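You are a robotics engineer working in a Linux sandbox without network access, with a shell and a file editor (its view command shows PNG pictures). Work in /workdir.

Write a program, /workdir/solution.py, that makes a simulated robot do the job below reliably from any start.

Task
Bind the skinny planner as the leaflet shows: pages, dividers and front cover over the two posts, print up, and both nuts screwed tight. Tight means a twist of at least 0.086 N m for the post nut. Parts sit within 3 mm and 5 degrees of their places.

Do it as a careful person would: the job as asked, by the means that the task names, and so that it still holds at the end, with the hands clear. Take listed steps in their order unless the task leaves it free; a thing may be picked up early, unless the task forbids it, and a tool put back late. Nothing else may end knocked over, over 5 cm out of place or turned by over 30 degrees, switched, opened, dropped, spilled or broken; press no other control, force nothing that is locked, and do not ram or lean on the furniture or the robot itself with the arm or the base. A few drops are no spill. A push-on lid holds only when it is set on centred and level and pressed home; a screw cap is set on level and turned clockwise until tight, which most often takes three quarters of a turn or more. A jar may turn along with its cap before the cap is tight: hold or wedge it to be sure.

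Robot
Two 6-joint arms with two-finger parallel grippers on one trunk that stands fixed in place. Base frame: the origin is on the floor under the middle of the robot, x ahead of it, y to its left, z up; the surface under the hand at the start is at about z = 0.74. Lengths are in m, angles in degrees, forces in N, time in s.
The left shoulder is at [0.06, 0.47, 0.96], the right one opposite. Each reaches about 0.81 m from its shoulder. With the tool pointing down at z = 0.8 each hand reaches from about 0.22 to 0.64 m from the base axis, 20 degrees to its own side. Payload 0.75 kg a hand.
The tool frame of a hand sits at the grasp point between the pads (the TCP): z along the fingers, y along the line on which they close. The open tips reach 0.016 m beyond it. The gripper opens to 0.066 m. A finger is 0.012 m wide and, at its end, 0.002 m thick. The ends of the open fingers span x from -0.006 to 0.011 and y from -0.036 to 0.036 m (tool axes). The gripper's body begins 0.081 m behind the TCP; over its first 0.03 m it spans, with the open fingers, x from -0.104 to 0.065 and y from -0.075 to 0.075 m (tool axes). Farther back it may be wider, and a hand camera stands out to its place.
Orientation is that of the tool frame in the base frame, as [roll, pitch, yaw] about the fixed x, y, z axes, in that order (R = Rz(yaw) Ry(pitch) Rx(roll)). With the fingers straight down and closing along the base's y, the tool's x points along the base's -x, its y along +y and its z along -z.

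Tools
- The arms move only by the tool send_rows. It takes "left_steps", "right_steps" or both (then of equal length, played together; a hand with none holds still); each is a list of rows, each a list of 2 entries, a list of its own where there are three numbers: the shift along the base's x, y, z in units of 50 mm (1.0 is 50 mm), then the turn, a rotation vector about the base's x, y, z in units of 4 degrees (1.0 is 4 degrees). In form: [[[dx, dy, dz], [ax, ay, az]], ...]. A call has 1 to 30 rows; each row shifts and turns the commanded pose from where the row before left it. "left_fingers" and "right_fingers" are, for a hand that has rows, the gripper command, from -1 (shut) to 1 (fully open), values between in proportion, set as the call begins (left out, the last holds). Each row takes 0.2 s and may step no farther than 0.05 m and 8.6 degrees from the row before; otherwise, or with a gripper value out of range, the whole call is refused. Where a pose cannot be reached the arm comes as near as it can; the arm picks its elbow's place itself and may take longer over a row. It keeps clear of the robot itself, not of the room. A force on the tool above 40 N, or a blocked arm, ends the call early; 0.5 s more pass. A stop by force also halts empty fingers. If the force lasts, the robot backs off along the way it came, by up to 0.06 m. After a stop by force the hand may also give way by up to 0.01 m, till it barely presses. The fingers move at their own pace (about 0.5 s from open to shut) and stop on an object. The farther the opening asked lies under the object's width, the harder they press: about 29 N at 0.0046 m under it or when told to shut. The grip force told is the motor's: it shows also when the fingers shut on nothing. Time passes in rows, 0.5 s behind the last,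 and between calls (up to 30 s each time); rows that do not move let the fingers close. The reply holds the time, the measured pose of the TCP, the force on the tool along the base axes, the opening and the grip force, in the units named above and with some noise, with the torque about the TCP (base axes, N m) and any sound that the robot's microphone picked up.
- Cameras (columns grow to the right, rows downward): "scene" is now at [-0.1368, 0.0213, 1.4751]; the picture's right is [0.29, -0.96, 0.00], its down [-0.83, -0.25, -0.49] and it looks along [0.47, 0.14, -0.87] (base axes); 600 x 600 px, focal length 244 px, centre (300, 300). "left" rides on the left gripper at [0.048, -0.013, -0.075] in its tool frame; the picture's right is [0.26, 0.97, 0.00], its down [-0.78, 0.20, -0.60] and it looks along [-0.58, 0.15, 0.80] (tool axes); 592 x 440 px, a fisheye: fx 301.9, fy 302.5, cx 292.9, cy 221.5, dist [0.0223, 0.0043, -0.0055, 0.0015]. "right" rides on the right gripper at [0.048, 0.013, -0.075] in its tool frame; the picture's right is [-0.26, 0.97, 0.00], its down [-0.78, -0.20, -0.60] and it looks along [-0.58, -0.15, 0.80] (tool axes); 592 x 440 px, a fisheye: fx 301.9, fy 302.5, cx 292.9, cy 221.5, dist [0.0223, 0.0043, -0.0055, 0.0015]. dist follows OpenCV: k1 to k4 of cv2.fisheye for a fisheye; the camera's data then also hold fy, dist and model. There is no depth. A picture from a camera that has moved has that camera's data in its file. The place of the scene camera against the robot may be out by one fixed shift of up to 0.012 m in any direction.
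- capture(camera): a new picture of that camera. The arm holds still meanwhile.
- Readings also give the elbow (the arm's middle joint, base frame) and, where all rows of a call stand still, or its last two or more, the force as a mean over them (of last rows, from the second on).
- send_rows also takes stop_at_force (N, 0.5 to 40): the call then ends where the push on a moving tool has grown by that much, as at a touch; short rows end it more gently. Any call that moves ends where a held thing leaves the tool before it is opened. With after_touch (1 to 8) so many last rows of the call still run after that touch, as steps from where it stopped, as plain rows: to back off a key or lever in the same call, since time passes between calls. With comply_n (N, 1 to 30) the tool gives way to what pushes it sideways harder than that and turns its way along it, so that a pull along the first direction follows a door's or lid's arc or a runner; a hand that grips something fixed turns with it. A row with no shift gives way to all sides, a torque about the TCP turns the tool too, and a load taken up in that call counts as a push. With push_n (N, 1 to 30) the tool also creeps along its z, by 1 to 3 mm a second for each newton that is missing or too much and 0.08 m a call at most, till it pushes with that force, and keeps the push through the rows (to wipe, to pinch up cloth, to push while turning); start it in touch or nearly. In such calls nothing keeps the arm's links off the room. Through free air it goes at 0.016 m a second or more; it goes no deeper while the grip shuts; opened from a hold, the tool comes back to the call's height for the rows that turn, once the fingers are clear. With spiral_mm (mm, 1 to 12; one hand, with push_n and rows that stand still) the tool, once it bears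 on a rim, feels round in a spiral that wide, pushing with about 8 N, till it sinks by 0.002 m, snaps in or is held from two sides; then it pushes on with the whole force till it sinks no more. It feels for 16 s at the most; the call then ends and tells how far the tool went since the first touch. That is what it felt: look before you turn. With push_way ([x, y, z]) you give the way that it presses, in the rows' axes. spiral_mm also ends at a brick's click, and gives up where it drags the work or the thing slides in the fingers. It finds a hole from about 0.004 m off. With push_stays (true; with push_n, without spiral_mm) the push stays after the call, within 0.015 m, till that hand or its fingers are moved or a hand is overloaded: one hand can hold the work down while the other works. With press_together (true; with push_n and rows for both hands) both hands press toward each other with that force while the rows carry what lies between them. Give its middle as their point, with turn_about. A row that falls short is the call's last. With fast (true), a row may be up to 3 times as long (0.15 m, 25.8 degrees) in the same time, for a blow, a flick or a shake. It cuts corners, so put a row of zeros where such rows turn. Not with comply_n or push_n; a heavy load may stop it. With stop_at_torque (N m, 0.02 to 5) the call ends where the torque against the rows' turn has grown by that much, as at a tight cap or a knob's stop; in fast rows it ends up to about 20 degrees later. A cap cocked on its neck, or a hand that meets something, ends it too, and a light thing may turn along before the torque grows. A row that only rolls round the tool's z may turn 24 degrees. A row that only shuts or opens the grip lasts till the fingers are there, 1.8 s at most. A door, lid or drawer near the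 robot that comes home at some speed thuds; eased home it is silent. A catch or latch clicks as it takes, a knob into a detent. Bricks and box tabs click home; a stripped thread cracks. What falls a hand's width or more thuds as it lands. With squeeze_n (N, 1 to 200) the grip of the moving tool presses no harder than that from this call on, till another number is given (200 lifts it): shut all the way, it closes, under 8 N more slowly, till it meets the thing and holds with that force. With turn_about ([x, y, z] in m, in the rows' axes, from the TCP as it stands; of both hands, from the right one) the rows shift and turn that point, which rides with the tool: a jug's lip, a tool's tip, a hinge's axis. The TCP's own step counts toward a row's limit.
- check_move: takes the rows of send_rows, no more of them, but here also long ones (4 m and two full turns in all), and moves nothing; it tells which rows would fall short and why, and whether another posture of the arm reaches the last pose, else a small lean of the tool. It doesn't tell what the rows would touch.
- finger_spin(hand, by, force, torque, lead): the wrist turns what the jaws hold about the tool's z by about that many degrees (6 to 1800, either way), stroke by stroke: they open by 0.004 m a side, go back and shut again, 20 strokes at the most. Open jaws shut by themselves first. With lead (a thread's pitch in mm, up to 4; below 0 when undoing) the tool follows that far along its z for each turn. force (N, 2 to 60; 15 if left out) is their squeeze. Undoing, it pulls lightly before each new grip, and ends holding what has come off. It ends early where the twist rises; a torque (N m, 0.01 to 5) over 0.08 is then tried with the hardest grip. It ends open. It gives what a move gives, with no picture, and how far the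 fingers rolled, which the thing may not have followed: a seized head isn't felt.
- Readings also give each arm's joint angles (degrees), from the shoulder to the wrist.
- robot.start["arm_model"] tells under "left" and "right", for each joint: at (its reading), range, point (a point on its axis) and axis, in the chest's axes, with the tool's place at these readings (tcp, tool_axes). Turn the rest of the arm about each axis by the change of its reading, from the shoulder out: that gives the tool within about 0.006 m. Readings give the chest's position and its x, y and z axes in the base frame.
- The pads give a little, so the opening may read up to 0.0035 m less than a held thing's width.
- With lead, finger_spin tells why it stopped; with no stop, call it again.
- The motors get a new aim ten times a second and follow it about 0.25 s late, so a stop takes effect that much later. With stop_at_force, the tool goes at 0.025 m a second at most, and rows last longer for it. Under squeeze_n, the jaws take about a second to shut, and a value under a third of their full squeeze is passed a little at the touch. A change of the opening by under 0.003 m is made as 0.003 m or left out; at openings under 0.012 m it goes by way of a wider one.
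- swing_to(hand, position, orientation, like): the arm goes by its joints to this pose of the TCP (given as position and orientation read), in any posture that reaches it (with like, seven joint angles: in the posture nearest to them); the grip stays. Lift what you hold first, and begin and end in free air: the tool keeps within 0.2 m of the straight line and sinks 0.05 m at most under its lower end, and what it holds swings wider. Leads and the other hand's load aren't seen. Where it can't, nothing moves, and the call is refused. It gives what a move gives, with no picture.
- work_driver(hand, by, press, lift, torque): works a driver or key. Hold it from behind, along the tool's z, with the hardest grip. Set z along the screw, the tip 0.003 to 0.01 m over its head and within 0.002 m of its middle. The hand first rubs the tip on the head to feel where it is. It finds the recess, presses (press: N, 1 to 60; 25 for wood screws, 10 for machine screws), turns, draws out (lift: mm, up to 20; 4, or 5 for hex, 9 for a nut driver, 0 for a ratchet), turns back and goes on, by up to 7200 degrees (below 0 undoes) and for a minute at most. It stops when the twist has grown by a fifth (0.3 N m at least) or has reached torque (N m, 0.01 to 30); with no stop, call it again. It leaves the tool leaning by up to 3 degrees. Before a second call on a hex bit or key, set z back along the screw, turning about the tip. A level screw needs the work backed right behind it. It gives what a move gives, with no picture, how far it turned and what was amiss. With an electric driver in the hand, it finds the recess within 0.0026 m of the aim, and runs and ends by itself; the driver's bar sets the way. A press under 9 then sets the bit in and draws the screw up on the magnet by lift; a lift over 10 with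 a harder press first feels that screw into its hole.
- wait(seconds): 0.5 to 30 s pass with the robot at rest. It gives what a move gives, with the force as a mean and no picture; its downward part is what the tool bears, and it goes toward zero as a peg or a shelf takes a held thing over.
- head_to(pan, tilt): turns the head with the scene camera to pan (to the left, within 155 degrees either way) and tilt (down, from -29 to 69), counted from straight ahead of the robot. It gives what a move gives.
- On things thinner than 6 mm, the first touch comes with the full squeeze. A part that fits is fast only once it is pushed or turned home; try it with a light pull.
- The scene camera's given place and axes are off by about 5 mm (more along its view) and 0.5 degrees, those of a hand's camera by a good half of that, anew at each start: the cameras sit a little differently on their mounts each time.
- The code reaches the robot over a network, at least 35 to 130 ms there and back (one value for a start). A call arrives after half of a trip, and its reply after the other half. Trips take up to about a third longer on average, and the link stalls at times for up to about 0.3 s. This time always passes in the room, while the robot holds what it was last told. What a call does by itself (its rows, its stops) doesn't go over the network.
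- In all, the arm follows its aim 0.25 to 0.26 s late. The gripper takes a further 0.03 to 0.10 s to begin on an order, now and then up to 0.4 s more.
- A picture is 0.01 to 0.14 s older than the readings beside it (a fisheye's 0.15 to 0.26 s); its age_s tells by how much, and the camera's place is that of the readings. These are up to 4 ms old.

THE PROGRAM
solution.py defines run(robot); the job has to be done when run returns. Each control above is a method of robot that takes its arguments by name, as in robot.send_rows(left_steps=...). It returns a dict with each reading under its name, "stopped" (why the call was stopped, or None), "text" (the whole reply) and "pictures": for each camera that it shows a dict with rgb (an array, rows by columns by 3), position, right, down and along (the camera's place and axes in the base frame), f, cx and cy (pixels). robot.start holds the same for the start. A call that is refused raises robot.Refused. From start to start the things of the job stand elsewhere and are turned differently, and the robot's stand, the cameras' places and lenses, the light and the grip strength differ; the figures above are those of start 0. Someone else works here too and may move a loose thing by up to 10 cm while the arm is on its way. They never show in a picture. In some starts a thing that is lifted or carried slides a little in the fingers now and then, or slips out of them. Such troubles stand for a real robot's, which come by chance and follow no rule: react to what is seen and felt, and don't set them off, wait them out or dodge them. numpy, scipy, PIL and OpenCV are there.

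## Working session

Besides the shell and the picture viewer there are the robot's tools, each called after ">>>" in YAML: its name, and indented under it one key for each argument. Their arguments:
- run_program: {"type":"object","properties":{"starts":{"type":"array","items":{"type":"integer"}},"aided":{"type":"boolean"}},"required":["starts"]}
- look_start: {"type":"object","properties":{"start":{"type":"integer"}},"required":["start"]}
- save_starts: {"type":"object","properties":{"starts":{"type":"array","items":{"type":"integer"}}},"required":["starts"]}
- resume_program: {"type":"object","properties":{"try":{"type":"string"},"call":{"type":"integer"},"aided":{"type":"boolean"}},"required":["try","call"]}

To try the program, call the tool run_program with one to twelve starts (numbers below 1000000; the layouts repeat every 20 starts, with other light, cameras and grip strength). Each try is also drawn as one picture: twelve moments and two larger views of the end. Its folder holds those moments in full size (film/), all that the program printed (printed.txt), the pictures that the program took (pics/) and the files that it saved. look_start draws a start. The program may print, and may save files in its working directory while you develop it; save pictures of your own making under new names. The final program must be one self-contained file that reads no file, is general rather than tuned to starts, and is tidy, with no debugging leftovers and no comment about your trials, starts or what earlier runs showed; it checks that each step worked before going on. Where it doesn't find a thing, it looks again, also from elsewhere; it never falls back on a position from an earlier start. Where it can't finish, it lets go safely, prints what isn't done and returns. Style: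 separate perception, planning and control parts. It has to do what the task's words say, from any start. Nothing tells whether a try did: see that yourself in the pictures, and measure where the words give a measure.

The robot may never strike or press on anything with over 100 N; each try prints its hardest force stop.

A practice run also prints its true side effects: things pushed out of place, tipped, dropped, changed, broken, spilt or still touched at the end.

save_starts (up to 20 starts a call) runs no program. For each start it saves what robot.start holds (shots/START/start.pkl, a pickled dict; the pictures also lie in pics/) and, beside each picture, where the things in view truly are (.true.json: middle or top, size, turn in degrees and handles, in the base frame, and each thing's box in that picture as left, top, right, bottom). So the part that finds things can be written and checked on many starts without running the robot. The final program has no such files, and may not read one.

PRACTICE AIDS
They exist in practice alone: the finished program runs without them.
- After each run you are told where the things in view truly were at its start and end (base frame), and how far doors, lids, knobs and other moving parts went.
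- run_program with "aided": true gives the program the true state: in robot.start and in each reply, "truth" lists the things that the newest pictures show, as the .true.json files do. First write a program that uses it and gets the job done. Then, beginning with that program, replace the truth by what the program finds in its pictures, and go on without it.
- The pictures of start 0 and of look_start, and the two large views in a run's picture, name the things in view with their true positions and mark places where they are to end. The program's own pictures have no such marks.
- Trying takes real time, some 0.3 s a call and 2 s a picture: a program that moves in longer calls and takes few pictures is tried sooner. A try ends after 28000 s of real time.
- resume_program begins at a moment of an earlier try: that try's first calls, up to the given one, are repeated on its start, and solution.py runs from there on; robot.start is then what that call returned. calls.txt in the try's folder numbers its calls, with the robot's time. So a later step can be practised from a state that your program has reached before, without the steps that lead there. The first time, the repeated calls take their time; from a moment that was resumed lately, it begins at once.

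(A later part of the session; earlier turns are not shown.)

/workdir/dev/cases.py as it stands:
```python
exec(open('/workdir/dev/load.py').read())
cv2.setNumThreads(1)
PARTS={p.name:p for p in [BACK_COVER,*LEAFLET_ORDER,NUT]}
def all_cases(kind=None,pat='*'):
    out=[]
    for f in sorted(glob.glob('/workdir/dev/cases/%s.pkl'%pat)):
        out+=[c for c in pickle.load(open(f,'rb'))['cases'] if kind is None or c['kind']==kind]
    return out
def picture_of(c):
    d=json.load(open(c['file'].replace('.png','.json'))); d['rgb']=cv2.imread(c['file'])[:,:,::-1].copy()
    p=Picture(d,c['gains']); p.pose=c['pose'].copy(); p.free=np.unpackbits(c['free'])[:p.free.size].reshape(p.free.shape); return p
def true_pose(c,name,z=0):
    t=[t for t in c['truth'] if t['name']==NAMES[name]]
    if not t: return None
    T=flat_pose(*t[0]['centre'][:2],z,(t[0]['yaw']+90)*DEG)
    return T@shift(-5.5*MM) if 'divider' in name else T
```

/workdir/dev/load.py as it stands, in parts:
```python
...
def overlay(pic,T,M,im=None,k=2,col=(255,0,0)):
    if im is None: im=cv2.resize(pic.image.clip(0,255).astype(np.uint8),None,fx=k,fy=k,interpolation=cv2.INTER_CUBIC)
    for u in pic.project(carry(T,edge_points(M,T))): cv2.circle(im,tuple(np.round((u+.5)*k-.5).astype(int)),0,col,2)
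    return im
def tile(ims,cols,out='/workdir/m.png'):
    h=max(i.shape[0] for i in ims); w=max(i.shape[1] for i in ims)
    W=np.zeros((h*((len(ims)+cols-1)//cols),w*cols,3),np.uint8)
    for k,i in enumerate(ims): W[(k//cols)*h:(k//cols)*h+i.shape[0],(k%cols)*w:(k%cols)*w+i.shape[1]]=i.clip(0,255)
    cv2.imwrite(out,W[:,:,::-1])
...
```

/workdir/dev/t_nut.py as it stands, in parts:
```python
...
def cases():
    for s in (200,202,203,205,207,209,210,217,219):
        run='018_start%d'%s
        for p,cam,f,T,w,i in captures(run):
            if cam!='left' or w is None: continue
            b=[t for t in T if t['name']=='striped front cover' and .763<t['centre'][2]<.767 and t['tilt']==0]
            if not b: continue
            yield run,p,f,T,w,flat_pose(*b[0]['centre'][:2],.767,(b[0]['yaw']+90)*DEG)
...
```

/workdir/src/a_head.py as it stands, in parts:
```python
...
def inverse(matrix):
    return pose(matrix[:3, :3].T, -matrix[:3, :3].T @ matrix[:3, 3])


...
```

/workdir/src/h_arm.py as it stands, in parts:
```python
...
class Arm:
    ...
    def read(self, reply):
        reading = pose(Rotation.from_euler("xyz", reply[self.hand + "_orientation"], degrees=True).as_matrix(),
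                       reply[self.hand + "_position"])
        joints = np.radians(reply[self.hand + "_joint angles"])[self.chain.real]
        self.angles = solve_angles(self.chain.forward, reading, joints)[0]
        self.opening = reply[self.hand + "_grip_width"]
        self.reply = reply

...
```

```bash
cd /workdir && cat > dev/t_m2.py <<'EOF'
exec(open('/workdir/dev/cases.py').read())
C={(c['run'][-3:],c['p']):c for c in all_cases('measure')}
ims=[]
for k in sys.argv[1:]:
    a,b=k.split(':'); c=C[a,int(b)]; p=picture_of(c); p.pose=c['pose_after']; part=PARTS[c['args'][0]]
    ims.append(overlay(p,inverse(p.pose)@(c['result'] if c['result'] is not None else c['args'][1]),part.edges,k=1))
tile(ims,3)
EOF
python dev/t_m2.py 217:29 217:52 217:57 217:61 200:98 219:96
```

```text
(no output)
```

View /workdir/m.png

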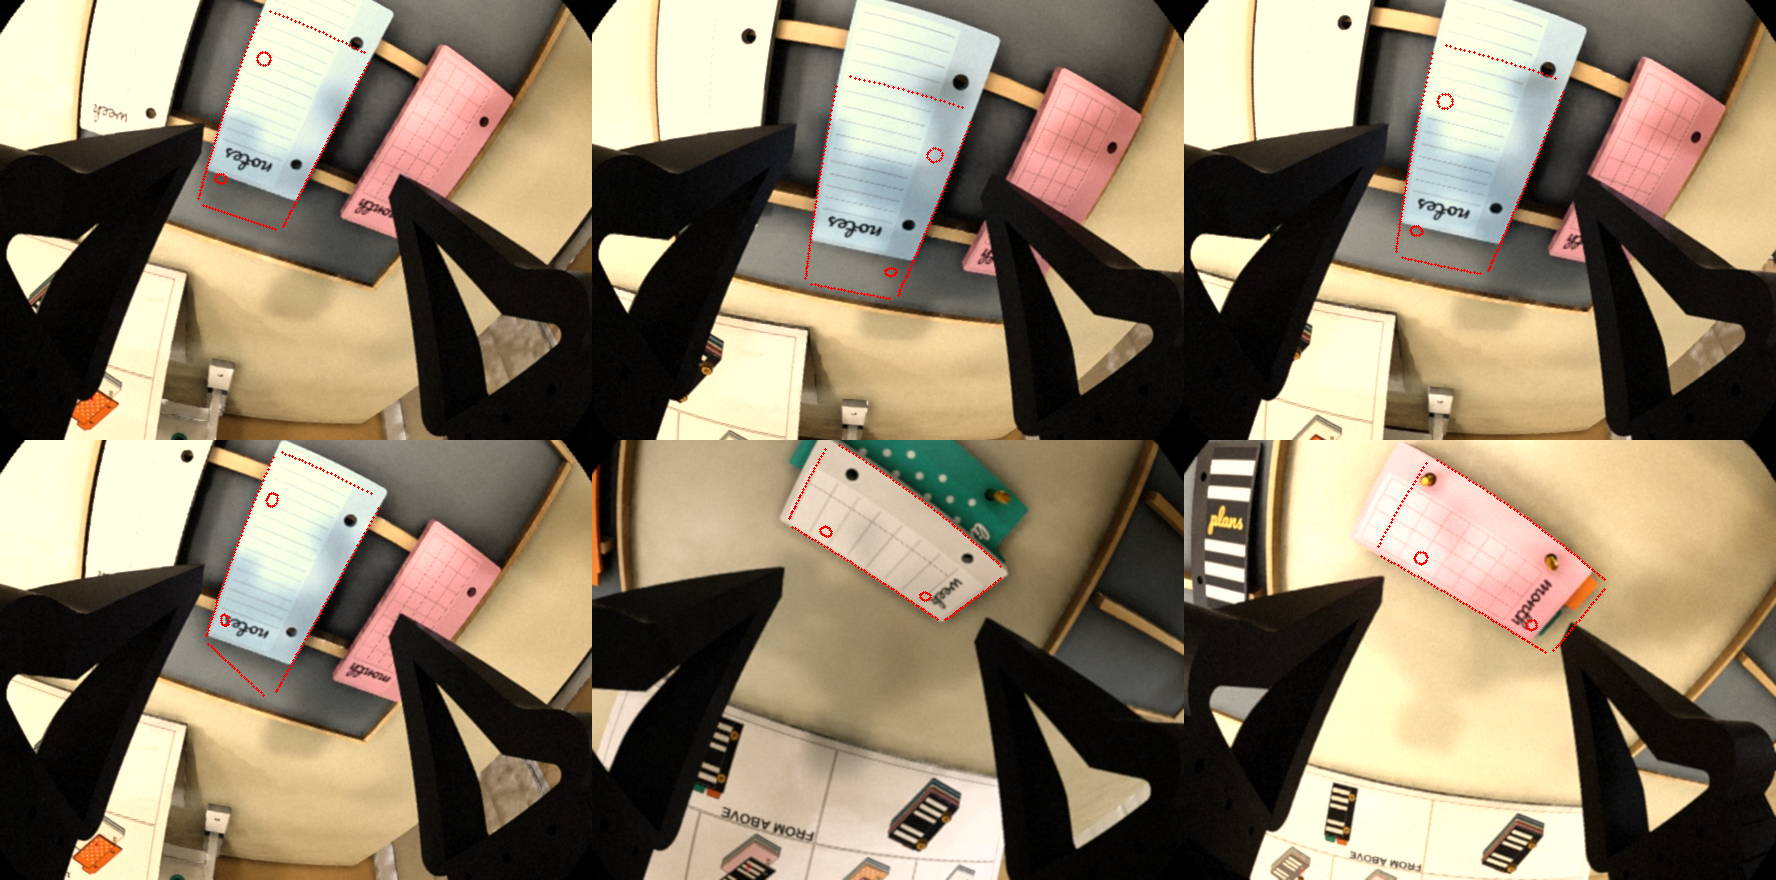

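```bash
cd /workdir && cat dev/nuts.py; for r in 200 207 209 219; do python dev/nuts.py 018_start$r | head -36 | cut -c1-150; done
```

```text
"""nuts.py RUN : compact table of the nut stage"""
import sys,re
L=open('/workdir/runs/%s/trace.txt'%sys.argv[1]).read().split('\n')
on=False; st={}; row=None
def T(l):
    d={}
    for m in re.finditer(r'(\w+)\((-?\d+),(-?\d+),(-?\d+)\|(-?\d+),t(\d+)\)',l):
        d.setdefault(m.group(1),[]).append(tuple(map(int,m.groups()[1:])))
    return d
hold=''
for l in L:
    if '> fit_nut' in l: on=True
    if not on or len(l)<20: continue
    t,c,p=l.split()[:3]; b=' '.join(l.split()[3:])
    if b.startswith('TRUE'):
        d=T(b); s=''
        if 'backcove' in d: st['b']=d['backcove'][0]
        bb=st.get('b',(0,0,0,0,0))
        for k in d:
            if 'tray' in k or 'leaf' in k: s+=' %s%s'%(k,d[k][0][:2]+d[k][0][3:4])
        if row or 'backcove' in d or s:
            n=' '.join('n(%d,%d,%d|%d t%d)'%(*x[:3],(x[3]-bb[3])%360,x[4]) for x in d.get('postnut',[]) if x[2]>760 or x[4]>5)
            print(row or t+' '+p,'b(%d,%d|%d)'%(bb[0],bb[1],bb[3]),n,s); row=None
    elif b.startswith('= take_hold'):
        m=re.search(r'nut \S* ?(\d+) .*T<(\S+) (\S+) (\S+)\|.*w(\S+) F(\[.*?\])',b)
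        hold='P%s(%s %s %s) w%s F%s'%m.groups() if m else b
    elif b.startswith('= turn_nut'):
        m=re.search(r'turn_nut (\S+) (\S+) (\S+) -> \[(\S+), (\w+)\] Tz (\S+)',b)
        row='%s %s %s %3d/%3d %s Tz%s'%(t,p,hold.replace(', ',' '),float(m.group(4))*57.3,float(m.group(1))*57.3,'STOP' if m.group(5)=='True' else '    ',m.group(6))
    elif re.match(r'> fit_nut|PRINT|NOTE|= sight_nut_on|= screw_down|> screw_down|> slide_home|= set_on',b):
        print(t,p,re.sub(r'\|-?0\.0 -?0\.0 ','|',b)[:120])
740.3 p131 > fit_nut 0
770.9 p135 b(360,343|170)  
825.4 p137 = set_on left T<398.1 318.1 793.9|106.5> -> None err [-1.5 0.1 -3.2 0.3 1. 0. ]
825.4 p137 > screw_down T<396.6 318.3 789.9|106.5> 6
831.5 p137 P0(397.7 317.4 789.8) w13.8 F[0.9 -0.4 7.6] 270/269      Tz0.15 b(357,344|169) n(388,319,776|54 t0) 
844.2 p138 P6(397.8 319.6 787.0) w13.8 F[5.9 -1.3 2.7] 270/269      Tz0.14 b(357,346|168) n(389,320,775|146 t0) 
856.1 p139 P6(398.5 319.6 787.2) w13.8 F[6.8 -1.5 2.1] 269/269      Tz0.16 b(359,344|166) n(389,317,775|239 t0) 
868.9 p140 P6(397.9 318.7 787.7) w13.8 F[6.6 -2.2 3.0] 269/269      Tz0.16 b(358,346|167) n(389,320,774|331 t0) 
881.3 p141 P6(396.0 318.6 787.6) w13.8 F[-3.4 2.7 2.8] 270/269      Tz0.16 b(357,345|166) n(387,318,774|63 t0) 
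892.6 p142 P6(397.5 318.2 787.1) w13.8 F[2.7 -0.9 3.5] 269/269      Tz0.20 b(357,345|166) n(388,319,773|157 t0) 
902.3 p143 P6(395.3 319.7 786.1) w13.8 F[-2.2 1.8 -0.4] 269/269      Tz0.20 b(358,345|166) n(389,318,772|249 t0) 
915.0 p144 P6(397.0 317.8 786.8) w13.6 F[4.4 -0.8 1.1]  91/ 90      Tz0.15 b(359,345|166) n(389,319,772|160 t0) 
928.0 p145 P6(395.4 318.6 787.5) w13.8 F[-3.1 2.2 1.3]  91/ 90      Tz0.12 b(358,344|165) n(388,317,772|70 t0) 
940.7 p146 P6(397.3 318.7 788.2) w13.8 F[-2.1 2.1 6.0]  90/ 90      Tz0.16 b(359,343|164) n(389,315,772|343 t0) 
949.2 p147 P6(396.7 318.2 787.8) w13.6 F[1.6 0.7 6.6]  30/ 90 STOP Tz-0.15 b(360,342|166) n(390,315,772|315 t0) 
954.9 p148 P6(396.8 319.0 787.8) w13.6 F[-5.2 1.7 8.4]  11/ 90 STOP Tz-0.16 b(362,342|163) n(391,314,772|311 t0) 
957.2 p149 = screw_down -> True
964.3 p153 = sight_nut_on_post <398.9 314.8 776.8|106.0> -> <397.7 314.0 774.8|106.0>
964.3 p153 > fit_nut 1
995.1 p157 b(356,348|-9) n(324,372,772|312 t0)  pagetray(310, 518, -2)
1043.8 p161 = set_on left T<401.7 359.5 792.6|112.8> -> None err [-1.3 0.4 -1.7 0. 0.4 -0.2]
1046.5 p162 b(353,349|-8) n(320,372,772|311 t0) n(367,380,828|324 t0) 
1083.0 p162 = set_on left T<398.7 360.4 792.6|112.8> -> None err [-2.9 0.1 -4.3 -0.1 0.5 0.1]
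1083.0 p162 > screw_down T<395.8 360.5 788.6|112.8> 6
1090.7 p162 P0(396.7 361.6 787.9) w13.8 F[1.0 1.1 5.8] 267/269      Tz0.12 b(350,350|-10) n(388,363,776|53 t0) 
1103.4 p163 P6(398.2 361.6 786.6) w13.4 F[8.9 -2.9 0.1] 267/269      Tz0.16 b(349,349|-11) n(388,361,775|144 t0) 
1113.3 p164 P6(396.9 361.5 787.2) w13.8 F[7.6 -2.1 1.1] 267/269      Tz0.22 b(349,349|-11) n(388,361,775|233 t0) 
1124.5 p165 P6(396.4 361.1 786.4) w13.8 F[8.1 -2.4 0.0] 267/269      Tz0.20 b(349,349|-11) n(387,361,774|323 t0) 
1135.6 p166 P6(396.7 361.2 787.3) w13.6 F[7.6 -0.8 -0.5] 267/269      Tz0.11 b(349,349|-11) n(388,361,773|52 t0) 
1146.9 p167 P6(396.5 359.9 787.1) w13.6 F[7.8 -2.2 1.6] 267/269      Tz0.13 b(347,349|-11) n(386,360,773|140 t0) 
1159.5 p168 P6(395.7 360.7 786.4) w13.6 F[9.0 -2.4 1.6] 268/269      Tz0.10 b(348,349|-11) n(387,360,772|230 t0) 
1174.4 p169 P6(395.7 360.2 787.1) w13.6 F[7.9 -2.4 1.9]  90/ 90      Tz0.18 b(347,349|-11) n(386,360,772|139 t0) 
1186.9 p170 P6(395.7 360.8 787.5) w13.6 F[7.8 -1.1 1.4]  91/ 90      Tz0.10 b(346,348|-12) n(385,359,772|49 t0) 
1200.7 p171 P6(395.2 359.9 787.1) w13.4 F[2.5 0.2 1.9]  90/ 90      Tz0.18 b(346,349|-11) n(385,361,772|317 t0) 
1209.3 p172 P6(395.0 361.3 786.9) w13.4 F[3.9 -0.2 3.1]  28/ 90 STOP Tz-0.09 b(348,351|-12) n(317,377,772|312 t0) n(387,362,772|298 t0) 
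1216.5 p173 P6(394.5 361.3 787.3) w13.8 F[-2.1 2.2 8.9]  36/ 90 STOP Tz-0.17 b(349,352|-12) n(318,377,772|312 t0) n(388,362,772|297 t0)  pagetray(310,
312.0 p76 > fit_nut 0
336.9 p81 b(334,208|-14)  
365.2 p85 = set_on left T<306.9 233.4 792.6|90.0> -> None err [-1.5 0.3 -1.1 0.1 0.4 0.4]
376.1 p87 = set_on left T<308.1 232.6 792.8|90.1> -> None err [-1.6 -0.6 -1.4 0. 0.5 -0.1]
391.8 p89 = set_on left T<307.8 232.6 793.0|90.0> -> None err [-1.5 1.1 -3.9 0.2 0.3 0.4]
391.8 p89 > screw_down T<306.3 233.7 789.0|90.0> 6
397.9 p89 P0(306.3 234.0 788.6) w13.6 F[1.0 -2.0 2.3] 269/269      Tz0.19 b(331,210|-16) n(302,238,776|326 t0) 
410.8 p90 P6(307.7 233.1 788.7) w13.4 F[2.2 -1.4 1.2] 269/269      Tz0.21 b(329,208|-19) n(301,237,775|60 t0) 
422.8 p91 P6(307.8 233.9 788.0) w13.4 F[3.6 -0.6 5.0] 269/269      Tz0.20 b(329,208|-21) n(302,238,775|154 t0) 
435.5 p92 P6(307.6 234.6 788.0) w13.4 F[3.2 -0.8 4.5] 269/269      Tz0.19 b(330,207|-20) n(303,236,774|244 t0) 
448.0 p93 P6(307.2 233.4 787.6) w13.6 F[3.0 -2.5 3.9] 269/269      Tz0.18 b(329,208|-20) n(302,238,774|334 t0) 
458.0 p94 P6(306.0 234.2 787.3) w13.4 F[-1.3 0.6 3.9] 269/269      Tz0.14 b(328,207|-20) n(300,237,773|65 t0) 
469.5 p95 P6(305.7 234.3 787.4) w13.4 F[-1.0 0.0 2.7] 269/269      Tz0.08 b(329,207|-20) n(302,237,772|155 t0) 
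482.4 p96 P6(306.4 233.9 787.4) w13.6 F[0.3 -0.5 3.8]  89/ 90      Tz0.19 b(329,207|-20) n(302,237,772|66 t0) 
494.7 p97 P6(305.8 233.9 787.4) w13.6 F[2.8 -1.2 5.8]  89/ 90      Tz0.21 b(329,207|-20) n(302,237,772|336 t0) 
507.6 p98 P6(306.1 234.0 787.4) w13.4 F[1.5 -0.9 5.0]  89/ 90      Tz0.24 b(331,207|-20) n(303,237,772|246 t0) 
514.4 p99 P6(306.8 233.0 787.6) w13.4 F[3.9 -3.3 5.2]  16/ 90 STOP Tz-0.27 b(330,207|-20) n(302,237,772|230 t0) 
522.6 p100 P6(307.4 234.5 787.3) w13.8 F[1.2 2.5 7.9]  38/ 90 STOP Tz-0.28 b(331,207|-21) n(303,237,772|215 t0) 
527.9 p101 P6(307.0 234.8 787.0) w13.6 F[-0.6 1.5 6.0]   5/ 90 STOP Tz-0.11 b(331,208|-18) n(303,237,772|214 t0) 
530.2 p102 = screw_down -> True
536.1 p104 = sight_nut_on_post <307.4 233.8 776.4|90.3> -> <307.6 234.0 776.6|90.3>
536.1 p104 > fit_nut 1
571.2 p108 b(327,205|166) n(358,179,772|214 t0) 
611.9 p112 = set_on left T<291.7 191.1 794.0|83.7> -> None err [-1.2 1.9 -4.4 0.5 0.2 -0.2]
611.9 p112 > screw_down T<290.5 193.0 790.0|83.7> 6
619.6 p112 P0(290.4 193.2 789.2) w13.7 F[2.5 -4.4 4.0] 268/269      Tz0.12 b(323,204|168) n(355,178,772|214 t0) n(284,194,776|239 t0) 
633.1 p113 P6(293.1 193.5 787.3) w13.8 F[4.7 -5.0 1.9] 267/269      Tz0.18 b(328,204|163) n(357,176,772|214 t0) n(288,197,775|333 t0) 
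642.6 p114 P6(292.0 193.9 786.9) w13.6 F[4.2 -4.1 0.2] 268/269      Tz0.10 b(323,204|164) n(353,176,772|214 t0) n(284,197,775|59 t0) 
655.0 p115 P6(291.6 193.1 787.2) w13.6 F[4.2 -4.4 0.2] 268/269      Tz0.17 b(323,204|163) n(352,176,772|214 t0) n(283,197,774|148 t0) 
667.3 p116 P6(291.1 193.7 787.7) w13.4 F[5.8 -6.1 2.7] 268/269      Tz0.11 b(324,204|163) n(353,176,772|214 t0) n(284,197,773|238 t0) 
678.8 p117 P6(290.2 193.8 787.2) w13.4 F[5.7 -3.9 2.5] 267/269      Tz0.22 b(323,204|163) n(352,176,772|214 t0) n(283,197,773|327 t0) 
690.3 p118 P6(290.0 193.1 787.5) w13.4 F[3.2 -1.8 0.2] 268/269      Tz0.09 b(323,204|163) n(352,176,772|214 t0) n(283,197,772|57 t0) 
704.4 p119 P6(289.7 193.2 787.3) w13.4 F[3.3 -2.5 1.4]  90/ 90      Tz0.19 b(324,204|163) n(353,176,772|214 t0) n(284,198,772|326 t0) 
717.6 p120 P6(290.9 192.4 787.6) w13.4 F[4.2 -2.4 3.0]  91/ 90      Tz0.07 b(326,204|163) n(355,176,772|214 t0) n(286,197,772|236 t0) 
731.7 p121 P6(289.9 193.6 787.5) w13.4 F[3.1 -3.0 6.0]  91/ 90      Tz0.09 b(324,204|163) n(353,176,772|214 t0) n(284,197,772|145 t0) 
740.4 p122 P6(291.0 192.4 787.6) w13.4 F[4.1 -3.0 3.0]  23/ 90 STOP Tz-0.15 b(328,205|162) n(356,177,772|214 t0) n(288,199,772|131 t0) 
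466.7 p85 > fit_nut 0
491.1 p90 b(353,154|-7)  
491.1 p91 PRINT Setback: the planner didn't get to where it was slid.
491.1 p91 > fit_nut 0
516.5 p96 b(338,153|-9)  
571.2 p100 = set_on left T<304.1 180.1 792.9|85.2> -> None err [-1.2 2.1 -3.7 0.5 0.4 -0.1]
571.2 p100 > screw_down T<302.9 182.2 788.9|85.2> 6
578.8 p100 P0(303.0 182.3 789.0) w13.6 F[0.4 -1.7 5.7] 270/269      Tz0.14 b(336,156|-10) n(304,181,776|169 t0) 
591.4 p101 P6(303.5 182.2 788.5) w13.6 F[1.3 -0.1 5.9] 270/269      Tz0.07 b(336,155|-11) n(304,180,775|261 t0) 
603.2 p102 P6(304.1 182.3 788.5) w13.6 F[-1.9 2.7 3.1] 270/269      Tz0.06 b(336,155|-12) n(305,181,775|352 t0) 
615.4 p103 P6(304.0 181.9 788.2) w13.6 F[-1.7 2.1 5.9] 269/269      Tz0.15 b(335,154|-12) n(304,180,774|82 t0) 
628.2 p104 P6(303.0 182.6 787.7) w13.6 F[3.6 -3.2 6.2] 269/269      Tz0.20 b(334,154|-13) n(303,180,774|173 t0) 
640.4 p105 P6(302.8 182.4 787.3) w13.6 F[-0.2 1.5 4.9] 269/269      Tz0.18 b(334,152|-13) n(303,178,773|263 t0) 
651.2 p106 P6(302.1 181.7 787.2) w13.6 F[-0.2 0.3 3.8] 269/269      Tz0.15 b(335,152|-13) n(304,178,772|353 t0) 
664.6 p107 P6(302.8 181.9 786.9) w13.6 F[0.9 -0.7 5.6]  89/ 90      Tz0.17 b(335,151|-14) n(305,178,772|264 t0) 
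676.0 p108 P6(302.9 181.6 787.1) w13.6 F[1.1 -1.9 4.0]  89/ 90      Tz0.08 b(335,151|-13) n(304,178,772|174 t0) 
689.9 p109 P6(303.1 181.6 786.9) w13.6 F[-1.4 2.4 4.2]  89/ 90      Tz0.23 b(335,152|-14) n(304,179,772|85 t0) 
696.4 p110 P6(302.8 182.5 786.7) w13.6 F[-1.8 3.5 4.4]  12/ 90 STOP Tz-0.21 b(335,152|-14) n(305,178,772|74 t0) 
707.8 p111 P6(302.0 183.5 786.7) w14.0 F[-0.6 2.2 2.4]  89/ 90 STOP Tz-0.17 b(339,153|-18) n(310,181,772|64 t0) 
715.8 p112 P6(303.7 183.5 787.9) w13.6 F[0.4 0.1 8.0]  28/ 90 STOP Tz-0.14 b(335,152|-16) n(306,180,772|64 t0) 
718.3 p113 = screw_down -> True
725.3 p117 = sight_nut_on_post <303.3 183.6 777.2|85.4> -> <304.2 184.2 777.5|85.4>
725.3 p117 > fit_nut 1
751.0 p122 b(433,288|-8) n(401,311,772|63 t0) 
778.3 p126 PRINT Setback: the nut isn't in the fingers as it was taken.
794.1 p126 > fit_nut 1
876.6 p136 = set_on left T<468.7 307.2 793.2|113.3> -> None err [-2.6 1.3 -5.1 0.3 0.5 0.2]
876.6 p136 > screw_down T<466.2 308.5 789.2|113.3> 6
881.6 p136 P0(467.4 308.1 787.8) w14.0 F[9.0 -3.3 6.7] 269/269      Tz0.16 b(430,289|-7) n(468,302,776|84 t0) 
893.3 p137 P6(466.9 310.7 785.3) w14.0 F[6.6 -0.7 -0.3] 269/269      Tz0.13 b(429,289|-6) n(467,304,775|170 t0) 
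906.1 p138 P6(465.9 309.4 784.9) w13.6 F[7.8 -1.9 2.3] 269/269      Tz0.11 b(428,289|-7) n(466,303,775|259 t0) 
918.0 p139 P6(465.9 309.6 785.5) w13.6 F[9.6 -2.4 -0.3] 269/269      Tz0.13 b(429,287|-8) n(467,301,774|347 t0) 
927.9 p140 P6(466.8 309.1 785.9) w13.6 F[7.1 -1.9 3.3] 268/269      Tz0.14 b(430,288|-7) n(468,302,773|78 t0) 
940.3 p141 P6(466.0 309.0 787.7) w13.6 F[1.8 0.4 0.3] 269/269      Tz0.18 b(428,288|-8) n(467,301,773|168 t0) 
952.7 p142 P6(466.0 308.6 786.5) w13.6 F[7.3 -1.7 1.8] 269/269      Tz0.13 b(429,289|-7) n(467,302,772|256 t0) 
966.6 p143 P6(466.4 308.2 786.2) w13.6 F[8.1 -3.8 0.1]  91/ 90      Tz0.10 b(430,287|-9) n(468,300,772|167 t0) 
892.5 p117 > fit_nut 0
923.6 p121 b(363,71|-9)  
958.0 p123 = set_on left T<325.5 96.6 792.7|79.8> -> None err [-1.4 0.3 -3.5 0. 0.1 0.2]
958.0 p123 > screw_down T<324.1 96.9 788.7|79.8> 6
965.5 p123 P0(323.9 97.1 789.0) w13.5 F[-0.3 2.4 7.2] 270/269      Tz0.07 b(362,72|-9) n(329,96,776|345 t0) 
978.1 p124 P6(325.7 96.0 789.0) w13.5 F[2.0 -2.0 5.2] 269/269      Tz0.20 b(362,72|-9) n(329,96,775|76 t0) 
991.2 p125 P6(326.3 96.0 788.4) w13.5 F[4.5 -4.0 5.1] 269/269      Tz0.17 b(362,73|-9) n(329,96,775|166 t0) 
1003.5 p126 P6(325.2 96.0 788.3) w13.5 F[1.9 -2.6 5.3] 269/269      Tz0.13 b(361,73|-9) n(328,97,774|257 t0) 
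1016.5 p127 P6(324.8 97.3 787.7) w13.5 F[0.6 -1.0 5.6] 269/269      Tz0.21 b(360,72|-10) n(327,97,774|348 t0) 
1026.5 p128 P6(324.2 97.8 787.1) w13.5 F[-0.9 1.0 4.5] 269/269      Tz0.13 b(358,72|-10) n(326,97,773|77 t0) 
1038.9 p129 P6(323.3 97.0 786.6) w13.5 F[3.9 -6.2 6.8] 269/269      Tz0.16 b(358,72|-11) n(327,97,772|169 t0) 
1053.9 p130 P6(323.6 98.0 786.7) w13.5 F[0.4 0.0 5.1]  89/ 90      Tz0.18 b(360,70|-12) n(328,95,772|80 t0) 
1067.2 p131 P6(324.0 96.4 787.2) w13.5 F[1.7 -2.5 6.2]  89/ 90      Tz0.16 b(360,69|-12) n(329,95,772|349 t0) 
1079.6 p132 P6(323.9 97.1 787.0) w13.5 F[0.0 -0.1 6.8]  89/ 90      Tz0.22 b(359,70|-12) n(327,95,772|259 t0) 
1087.4 p133 P6(324.0 96.9 787.2) w13.5 F[-2.2 5.6 4.8]  27/ 90 STOP Tz-0.20 b(360,69|-15) n(329,96,772|242 t0) 
1097.2 p134 P6(324.9 97.6 787.3) w13.8 F[-1.0 2.8 5.6]  57/ 90 STOP Tz-0.12 b(361,69|-15) n(331,96,772|235 t0) 
1107.8 p135 P6(325.8 98.3 788.4) w13.8 F[-4.5 7.3 10.1]  65/ 90 STOP Tz-0.17 b(363,70|-15) n(333,97,772|231 t0) 
1118.1 p136 P6(325.6 97.8 789.2) w13.5 F[-1.7 4.9 8.8]  63/ 90 STOP Tz-0.14 b(362,70|-14) n(332,97,772|228 t0) 
1126.3 p137 NOTE send_rows stopped in row 8 (left hand): the held thing left the tool; the commanded pose is now the measured one
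1126.3 p137 PRINT Setback: the turning of the nut was cut short (stopped in row 8 (left hand): the held thing left the tool; the com
1130.6 p137 > fit_nut 0
1133.3 p138 b(387,143|49) n(350,128,772|228 t0) 
1135.9 p140 = sight_nut_on_post <344.4 130.2 777.1|84.2> -> <345.3 131.0 780.1|84.2>
1166.5 p145 b(362,74|-10) n(330,98,772|228 t0) 
1171.2 p146 = sight_nut_on_post <324.4 100.7 777.0|79.9> -> None
1343.9 p184 PRINT Setback: the nut can't be found or reached.
1343.9 p184 > fit_nut 0
1350.2 p185 = sight_nut_on_post <324.3 100.5 777.1|79.9> -> <325.2 101.0 775.8|79.9>
1360.7 p185 > screw_down T<325.2 101.0 785.8|79.9> 0
1369.8 p185 P0(324.3 102.1 785.1) w13.8 F[-0.6 0.0 4.9]  91/ 90      Tz0.10 b(355,72|-18) n(327,101,772|178 t0) 
1382.2 p186 P6(326.0 102.8 785.6) w13.5 F[-2.1 3.6 1.6]  91/ 90      Tz0.16 b(337,61|-60) n(335,102,772|178 t0)  covetray(396, -139, 1)
1395.1 p187 P6(326.6 101.6 786.5) w13.5 F[1.8 -1.3 1.6]  91/ 90      Tz0.11 b(297,77|239) n(332,98,772|177 t0) 
1408.5 p188 P6(325.9 101.6 787.3) w13.5 F[0.7 0.1 3.9]  91/ 90      Tz0.21 b(297,128|161) n(325,98,772|178 t0) 
1411.7 p189 = screw_down -> False
1420.2 p193 = sight_nut_on_post <321.6 101.9 777.3|79.7> -> <320.6 101.7 775.3|79.7>
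1420.2 p193 PRINT Setback: the nut doesn't sit tight on its post.
```

```bash
cd /workdir && for r in 202 203 205 210 217; do echo "== $r"; python dev/nuts.py 018_start$r | grep -v "set_on\|sight_nut_on" | sed 's/ w13.[0-9]//; s/ t0)/)/g; s/      / /' | head -${N:-27} | cut -c1-125; done
```

```text
== 202
659.0 p132 > fit_nut 0
690.3 p136 b(370,317|174)  
752.6 p141 > screw_down T<397.1 289.5 791.1|103.2> 6
758.7 p141 P0(396.8 290.2 789.7) F[2.7 -2.2 2.7] 268/269 Tz0.04 b(369,320|172) n(402,297,776|160) 
764.6 p142 PRINT Setback: the fingers didn't close on the nut on its post.
768.9 p142 > fit_nut 0
770.5 p143 b(369,325|177) n(403,305,776|150) 
778.9 p144 > screw_down T<397.5 299.7 796.3|104.3> 13.93
781.1 p144 NOTE send_rows stopped in row 5 (left hand): the held thing left the tool; the commanded pose is now the measured 
781.1 p144 PRINT Setback: the fingers didn't close on the nut on its post.
785.0 p144 > fit_nut 0
786.6 p145 b(378,327|181) n(415,309,776|152) 
801.4 p146 > screw_down T<408.3 304.0 793.9|105.6> 10.36
807.5 p146 P0(406.8 303.7 793.3) F[3.3 -2.4 5.8] 267/269 Tz0.20 b(378,328|180) n(413,309,775|243) 
818.1 p147 P6(409.7 306.5 786.9) F[10.1 -3.1 0.9] 267/269 Tz0.23 b(378,329|180) n(414,311,775|334) 
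830.4 p148 P6(409.5 304.8 786.1) F[7.5 -2.2 -0.7] 267/269 Tz0.17 b(375,327|179) n(410,308,774|64) 
842.7 p149 P6(407.7 304.2 785.7) F[9.2 -4.1 0.6] 267/269 Tz0.16 b(376,328|181) n(412,311,774|154) 
855.2 p150 P6(408.0 304.0 786.5) F[8.1 -2.0 0.3] 267/269 Tz0.22 b(374,326|181) n(410,308,773|246) 
867.1 p151 P6(407.8 303.7 786.9) F[9.1 -3.7 0.7] 267/269 Tz0.17 b(375,328|180) n(411,310,772|335) 
879.2 p152 P6(408.3 303.8 786.6) F[6.5 -1.9 1.2] 268/269 Tz0.16 b(375,326|180) n(411,308,772|67) 
886.4 p153 P6(407.4 303.7 787.8) F[5.3 -1.5 3.6]   8/269 STOP Tz-0.03 b(374,315|197) n(414,308,772|56) 
896.7 p154 P6(408.3 305.2 787.7) F[-4.0 1.6 8.2]  84/ 90 STOP Tz-0.21 b(377,328|177) n(412,308,772|53) 
903.8 p155 P6(409.2 305.4 787.4) F[2.2 -0.4 9.5]  19/ 90 STOP Tz-0.20 b(381,326|176) n(415,305,772|52) 
906.1 p156 = screw_down -> True
911.6 p157 PRINT Setback: the nut doesn't sit tight on its post.
911.6 p157 > fit_nut 0
924.7 p159 > screw_down T<409.6 299.9 793.7|105.2> 10
== 203
406.7 p70 > fit_nut 0
431.6 p74 b(323,86|1)  
472.7 p78 > screw_down T<291.0 108.1 789.0|76.0> 6
480.1 p78 P0(291.0 108.0 789.3) F[1.3 -2.4 9.8] 269/269 Tz0.12 b(323,86|0) n(287,104,776|56) 
491.6 p79 P6(290.7 107.6 788.7) F[1.0 -2.0 6.3] 269/269 Tz0.07 b(323,86|0) n(287,104,775|148) 
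502.4 p80 P6(291.2 107.6 788.6) F[0.0 1.3 5.5] 269/269 Tz0.11 b(323,86|0) n(287,104,775|239) 
514.5 p81 P6(290.9 107.5 788.2) F[-0.9 0.5 8.8] 269/269 Tz0.09 b(323,86|0) n(287,104,774|330) 
526.7 p82 P6(291.3 108.0 787.8) F[-3.2 5.7 5.5] 269/269 Tz0.07 b(324,85|0) n(288,104,774|61) 
538.5 p83 P6(290.8 107.3 787.6) F[0.8 -1.8 6.6] 269/269 Tz0.06 b(323,85|0) n(287,104,773|151) 
550.9 p84 P6(291.4 107.5 787.3) F[-0.7 1.4 5.6] 269/269 Tz0.06 b(323,85|0) n(287,104,772|241) 
564.2 p85 P6(291.2 107.3 787.2) F[0.9 -1.8 6.9]  88/ 90 Tz0.18 b(323,85|0) n(288,104,772|153) 
576.8 p86 P6(291.0 107.3 787.0) F[-0.5 0.9 4.4]  89/ 90 Tz0.09 b(324,86|0) n(288,104,772|64) 
589.4 p87 P6(290.9 107.4 786.9) F[2.3 -4.7 6.7]  88/ 90 Tz0.18 b(322,86|0) n(287,105,772|335) 
596.8 p88 P6(290.5 107.0 786.8) F[2.3 -5.4 9.1]  22/ 90 STOP Tz-0.05 b(322,85|-4) n(287,106,772|315) 
607.1 p89 P6(292.3 108.6 786.7) F[0.5 0.0 4.0]  65/ 90 STOP Tz-0.18 b(322,85|-6) n(288,107,772|304) 
617.0 p90 P6(292.1 109.8 787.9) F[0.0 1.9 9.9]  64/ 90 STOP Tz-0.15 b(324,84|-5) n(290,106,772|301) 
627.4 p91 P6(292.0 109.0 787.9) F[-1.9 4.4 9.1]  70/ 90 STOP Tz-0.14 b(325,84|-3) n(290,104,772|300) 
639.9 p92 P6(292.0 109.9 787.6) F[-0.9 3.3 7.9]  92/ 90 Tz0.13 b(322,83|-4) n(287,104,772|299) 
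646.5 p93 P6(292.4 108.6 787.6) F[-1.4 3.2 8.3]  12/ 90 STOP Tz-0.08 b(322,83|-2) n(287,103,772|299) 
652.3 p94 P6(291.7 108.5 786.8) F[3.3 -3.6 6.5]  14/ 90 STOP Tz-0.09 b(322,83|-3) n(287,103,772|298) 
654.5 p95 = screw_down -> True
660.0 p97 PRINT Setback: the nut doesn't sit tight on its post.
660.0 p97 > fit_nut 0
673.0 p98 > screw_down T<290.9 106.7 788.7|75.8> 2.143
676.0 p98 NOTE send_rows stopped in row 3 (left hand): the held thing left the tool; the commanded pose is now the measured o
676.0 p98 PRINT Setback: the turning of the nut was cut short (stopped in row 3 (left hand): the held thing left the tool; th
680.4 p98 > fit_nut 0
== 205
688.6 p111 > fit_nut 0
724.8 p115 b(371,112|-12)  
752.5 p118 PRINT Setback: the fingers didn't close on the nut.
757.2 p118 > fit_nut 0
895.7 p145 > screw_down T<348.6 144.1 789.1|84.7> 6
902.7 p145 P0(349.0 143.9 789.4) F[1.6 -2.0 7.0] 269/269 Tz0.15 b(369,113|-13) n(338,139,776|60) 
915.3 p146 P6(350.5 142.8 788.0) F[0.2 0.0 6.5] 268/269 Tz0.15 b(369,114|-14) n(339,141,775|148) 
927.8 p147 P6(349.7 144.5 786.7) F[3.4 -2.6 2.8] 269/269 Tz0.17 b(368,114|-15) n(338,141,775|237) 
940.6 p148 P6(349.5 144.0 785.7) F[5.6 -6.7 1.5] 269/269 Tz0.10 b(366,115|-16) n(337,142,774|328) 
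952.3 p149 P6(348.2 144.8 785.4) F[5.4 -5.2 0.5] 269/269 Tz0.14 b(365,113|-16) n(336,141,774|57) 
965.2 p150 P6(348.5 144.3 785.8) F[5.3 -5.7 0.1] 269/269 Tz0.13 b(366,113|-18) n(337,141,773|149) 
977.5 p151 P6(348.9 144.4 786.2) F[0.0 -0.5 1.7] 269/269 Tz0.08 b(363,112|-18) n(334,141,772|239) 
990.3 p152 P6(348.5 143.4 787.4) F[1.9 -2.8 2.5]  89/ 90 Tz0.20 b(367,112|-19) n(339,141,772|150) 
1003.2 p153 P6(348.5 145.5 787.6) F[4.8 -5.5 3.7]  89/ 90 Tz0.08 b(367,112|-19) n(339,141,772|60) 
1014.8 p154 P6(349.5 145.2 788.7) F[0.2 0.2 2.9]  90/ 90 Tz0.09 b(368,112|-19) n(340,141,772|330) 
1022.5 p155 P6(349.4 145.1 788.7) F[0.4 2.4 7.1]  21/ 90 STOP Tz-0.17 b(368,112|-19) n(340,141,772|316) 
1031.4 p156 P6(349.8 144.8 788.3) F[1.6 -0.5 9.5]  45/ 90 STOP Tz-0.17 b(371,113|-19) n(343,143,772|308) 
1040.8 p157 P6(349.9 144.3 788.5) F[-1.9 1.3 9.5]  55/ 90 STOP Tz-0.22 b(373,114|-17) n(344,142,772|308) 
1050.8 p158 P6(349.9 145.0 788.8) F[-1.3 2.9 9.7]  64/ 90 STOP Tz-0.17 b(386,118|-19) n(358,147,772|308) 
1055.4 p159 PRINT Setback: the fingers didn't close on the nut on its post.
1060.0 p159 > fit_nut 0
1072.9 p161 > screw_down T<368.7 153.2 790.2|87.4> 3.929
1075.8 p161 NOTE send_rows stopped in row 3 (left hand): the held thing left the tool; the commanded pose is now the measured
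1075.8 p161 PRINT Setback: the turning of the nut was cut short (stopped in row 3 (left hand): the held thing left the tool; 
1080.3 p161 > fit_nut 0
1083.7 p162 b(444,197|53) n(407,180,772|308) 
1127.6 p168 b(379,112|-13) n(347,138,772|309) 
== 210
518.1 p98 > fit_nut 0
547.1 p102 b(314,-7|-2)  
577.6 p106 > screw_down T<280.0 10.0 790.2|71.0> 6
583.4 p106 P0(280.5 11.3 788.9) w14.0 F[-0.9 2.5 7.2] 269/269 Tz0.15 b(313,-6|-2) n(278,14,776|157) 
594.6 p107 P6(281.3 9.9 789.2) w14.0 F[1.7 -4.2 6.3] 269/269 Tz0.11 b(314,-7|-2) n(279,13,775|248) 
606.2 p108 P6(282.4 10.4 788.8) w14.0 F[1.9 -1.4 6.7] 269/269 Tz0.16 b(315,-8|-2) n(280,12,775|338) 
619.2 p109 P6(281.7 10.3 789.0) w14.0 F[1.0 -0.5 7.8] 269/269 Tz0.17 b(314,-8|-2) n(279,12,774|68) 
632.4 p110 P6(281.3 9.1 788.6) w14.0 F[2.3 -5.8 8.1] 269/269 Tz0.18 b(313,-9|-2) n(278,11,774|158) 
645.6 p111 P6(281.0 9.4 787.9) w14.0 F[-2.7 6.6 5.8] 269/269 Tz0.14 b(313,-8|-3) n(278,12,773|249) 
657.0 p112 P6(281.0 9.9 787.6) w14.0 F[0.7 -1.3 8.1] 269/269 Tz0.15 b(313,-8|-3) n(278,12,772|340) 
671.2 p113 P6(280.7 8.9 787.8) w14.0 F[-1.4 5.6 6.5]  89/ 90 Tz0.15 b(313,-10|-3) n(278,11,772|250) 
685.0 p114 P6(280.4 10.1 787.6) w14.0 F[-0.8 3.6 7.0]  89/ 90 Tz0.15 b(312,-10|-3) n(277,11,772|161) 
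697.3 p115 P6(279.6 10.5 787.9) w14.0 F[-0.3 0.2 9.7]  89/ 90 Tz0.14 b(311,-9|-3) n(276,11,772|81) 
709.8 p116 P6(280.0 9.0 788.1) F[0.5 0.5 7.3]  79/ 90 STOP Tz-0.10 b(314,-11|-6) n(280,11,772|60) 
722.3 p117 P6(281.0 9.9 789.0) F[0.7 -1.8 11.2]  91/ 90 Tz0.09 b(311,-10|-7) n(277,13,772|57) 
732.8 p118 P6(280.8 11.9 787.5) F[-1.3 5.5 8.7]  74/ 90 STOP Tz-0.17 b(313,-10|-7) n(280,13,772|55) 
745.6 p119 P6(280.8 10.8 788.9) F[-1.1 2.5 9.0]  84/ 90 STOP Tz-0.15 b(314,-9|-8) n(281,15,772|47) 
756.4 p120 P6(281.1 10.8 789.0) w14.0 F[0.7 0.8 11.9]  65/ 90 STOP Tz-0.12 b(314,-9|-6) n(280,13,772|47) 
759.5 p121 = screw_down -> False
766.0 p123 PRINT Setback: the nut doesn't sit tight on its post.
766.0 p123 > fit_nut 0
773.7 p124 > screw_down T<282.5 11.8 785.1|71.0> 0
783.9 p124 P0(281.4 13.4 783.7) w14.0 F[0.3 -3.4 9.9]  91/ 90 Tz0.18 b(312,-7|-7) n(279,16,772|317) 
795.6 p125 P6(284.0 13.7 787.3) w14.0 F[2.9 -3.6 6.3]  80/ 90 STOP Tz-0.16 b(318,-8|-10) n(285,16,772|318) 
805.8 p126 P6(284.3 11.7 789.4) w14.0 F[1.9 -3.7 11.1]  65/ 90 STOP Tz-0.10 b(317,-9|-8) n(283,14,772|318) 
816.3 p127 P6(282.7 12.5 788.8) w14.0 F[0.2 0.7 11.2]  66/ 90 STOP Tz-0.10 b(316,-10|-9) n(283,14,772|318) 
829.3 p128 P6(282.5 13.3 788.8) w14.0 F[-2.7 7.3 10.0]  84/ 90 STOP Tz-0.08 b(315,-11|-11) n(283,14,772|318) 
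== 217
610.1 p124 > fit_nut 0
638.1 p128 b(358,33|-6)  
675.5 p133 > screw_down T<316.7 51.3 788.7|74.9> 6
683.3 p133 P0(316.8 51.2 789.4) F[3.3 -6.1 10.2] 269/269 Tz0.10 b(356,35|-6) n(323,57,776|340) 
695.1 p134 P6(318.3 51.1 788.3) F[4.1 -7.7 6.4] 269/269 Tz0.10 b(356,35|-8) n(323,58,775|71) 
704.7 p135 P6(318.4 52.5 787.6) F[1.4 -1.8 5.3] 269/269 Tz0.17 b(355,35|-8) n(322,58,775|161) 
717.9 p136 P6(317.9 51.7 787.6) F[2.1 -3.0 6.2] 269/269 Tz0.14 b(354,35|-9) n(322,59,774|252) 
729.8 p137 P6(317.7 51.4 787.1) F[1.2 -1.0 5.2] 269/269 Tz0.10 b(353,33|-11) n(321,58,774|344) 
742.6 p138 P6(316.9 51.5 786.8) F[4.4 -6.8 4.2] 269/269 Tz0.10 b(352,33|-12) n(321,58,773|74) 
755.2 p139 P6(316.5 52.4 786.4) F[1.2 -1.8 2.8] 269/269 Tz0.06 b(352,32|-13) n(321,58,772|165) 
769.0 p140 P6(316.6 51.4 786.8) F[0.6 0.0 4.4]  89/ 90 Tz0.11 b(354,31|-12) n(323,56,772|74) 
779.1 p141 P6(316.5 52.4 786.8) F[-0.6 2.8 4.0]  90/ 90 Tz0.12 b(353,30|-11) n(322,56,772|343) 
793.1 p142 P6(316.0 51.8 786.6) F[4.7 -4.8 6.5]  90/ 90 Tz0.12 b(352,31|-12) n(321,56,772|254) 
800.9 p143 P6(315.8 51.9 786.9) F[3.7 -4.7 6.1]  23/ 90 STOP Tz-0.22 b(353,30|-12) n(322,56,772|234) 
812.2 p144 P6(317.1 53.1 787.2) F[-0.1 1.2 8.1]  86/ 90 STOP Tz-0.17 b(358,30|-14) n(327,57,772|232) 
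821.6 p145 NOTE send_rows stopped in row 12 (left hand): the held thing left the tool; the commanded pose is now the measured
821.6 p145 PRINT Setback: the turning of the nut was cut short (stopped in row 12 (left hand): the held thing left the tool; 
826.0 p145 > fit_nut 0
829.2 p146 b(412,76|34) n(372,71,772|231) 
859.8 p153 b(366,31|-6) n(332,53,772|232) 
882.4 p156 PRINT Setback: the fingers didn't close on the nut.
888.2 p156 > fit_nut 0
903.6 p158 > screw_down T<326.4 48.4 785.3|75.5> 0
910.6 p158 P0(326.2 49.0 784.2) F[-2.1 1.3 5.7]  91/ 90 Tz0.12 b(365,31|-13) n(334,58,772|178) n(323,-127,754|163 t90) 
921.8 p159 NOTE send_rows stopped in row 14 (left hand): the held thing left the tool; the commanded pose is now the measured
921.8 p159 PRINT Setback: the turning of the nut was cut short (stopped in row 14 (left hand): the held thing left the tool; 
925.9 p159 > fit_nut 0
```

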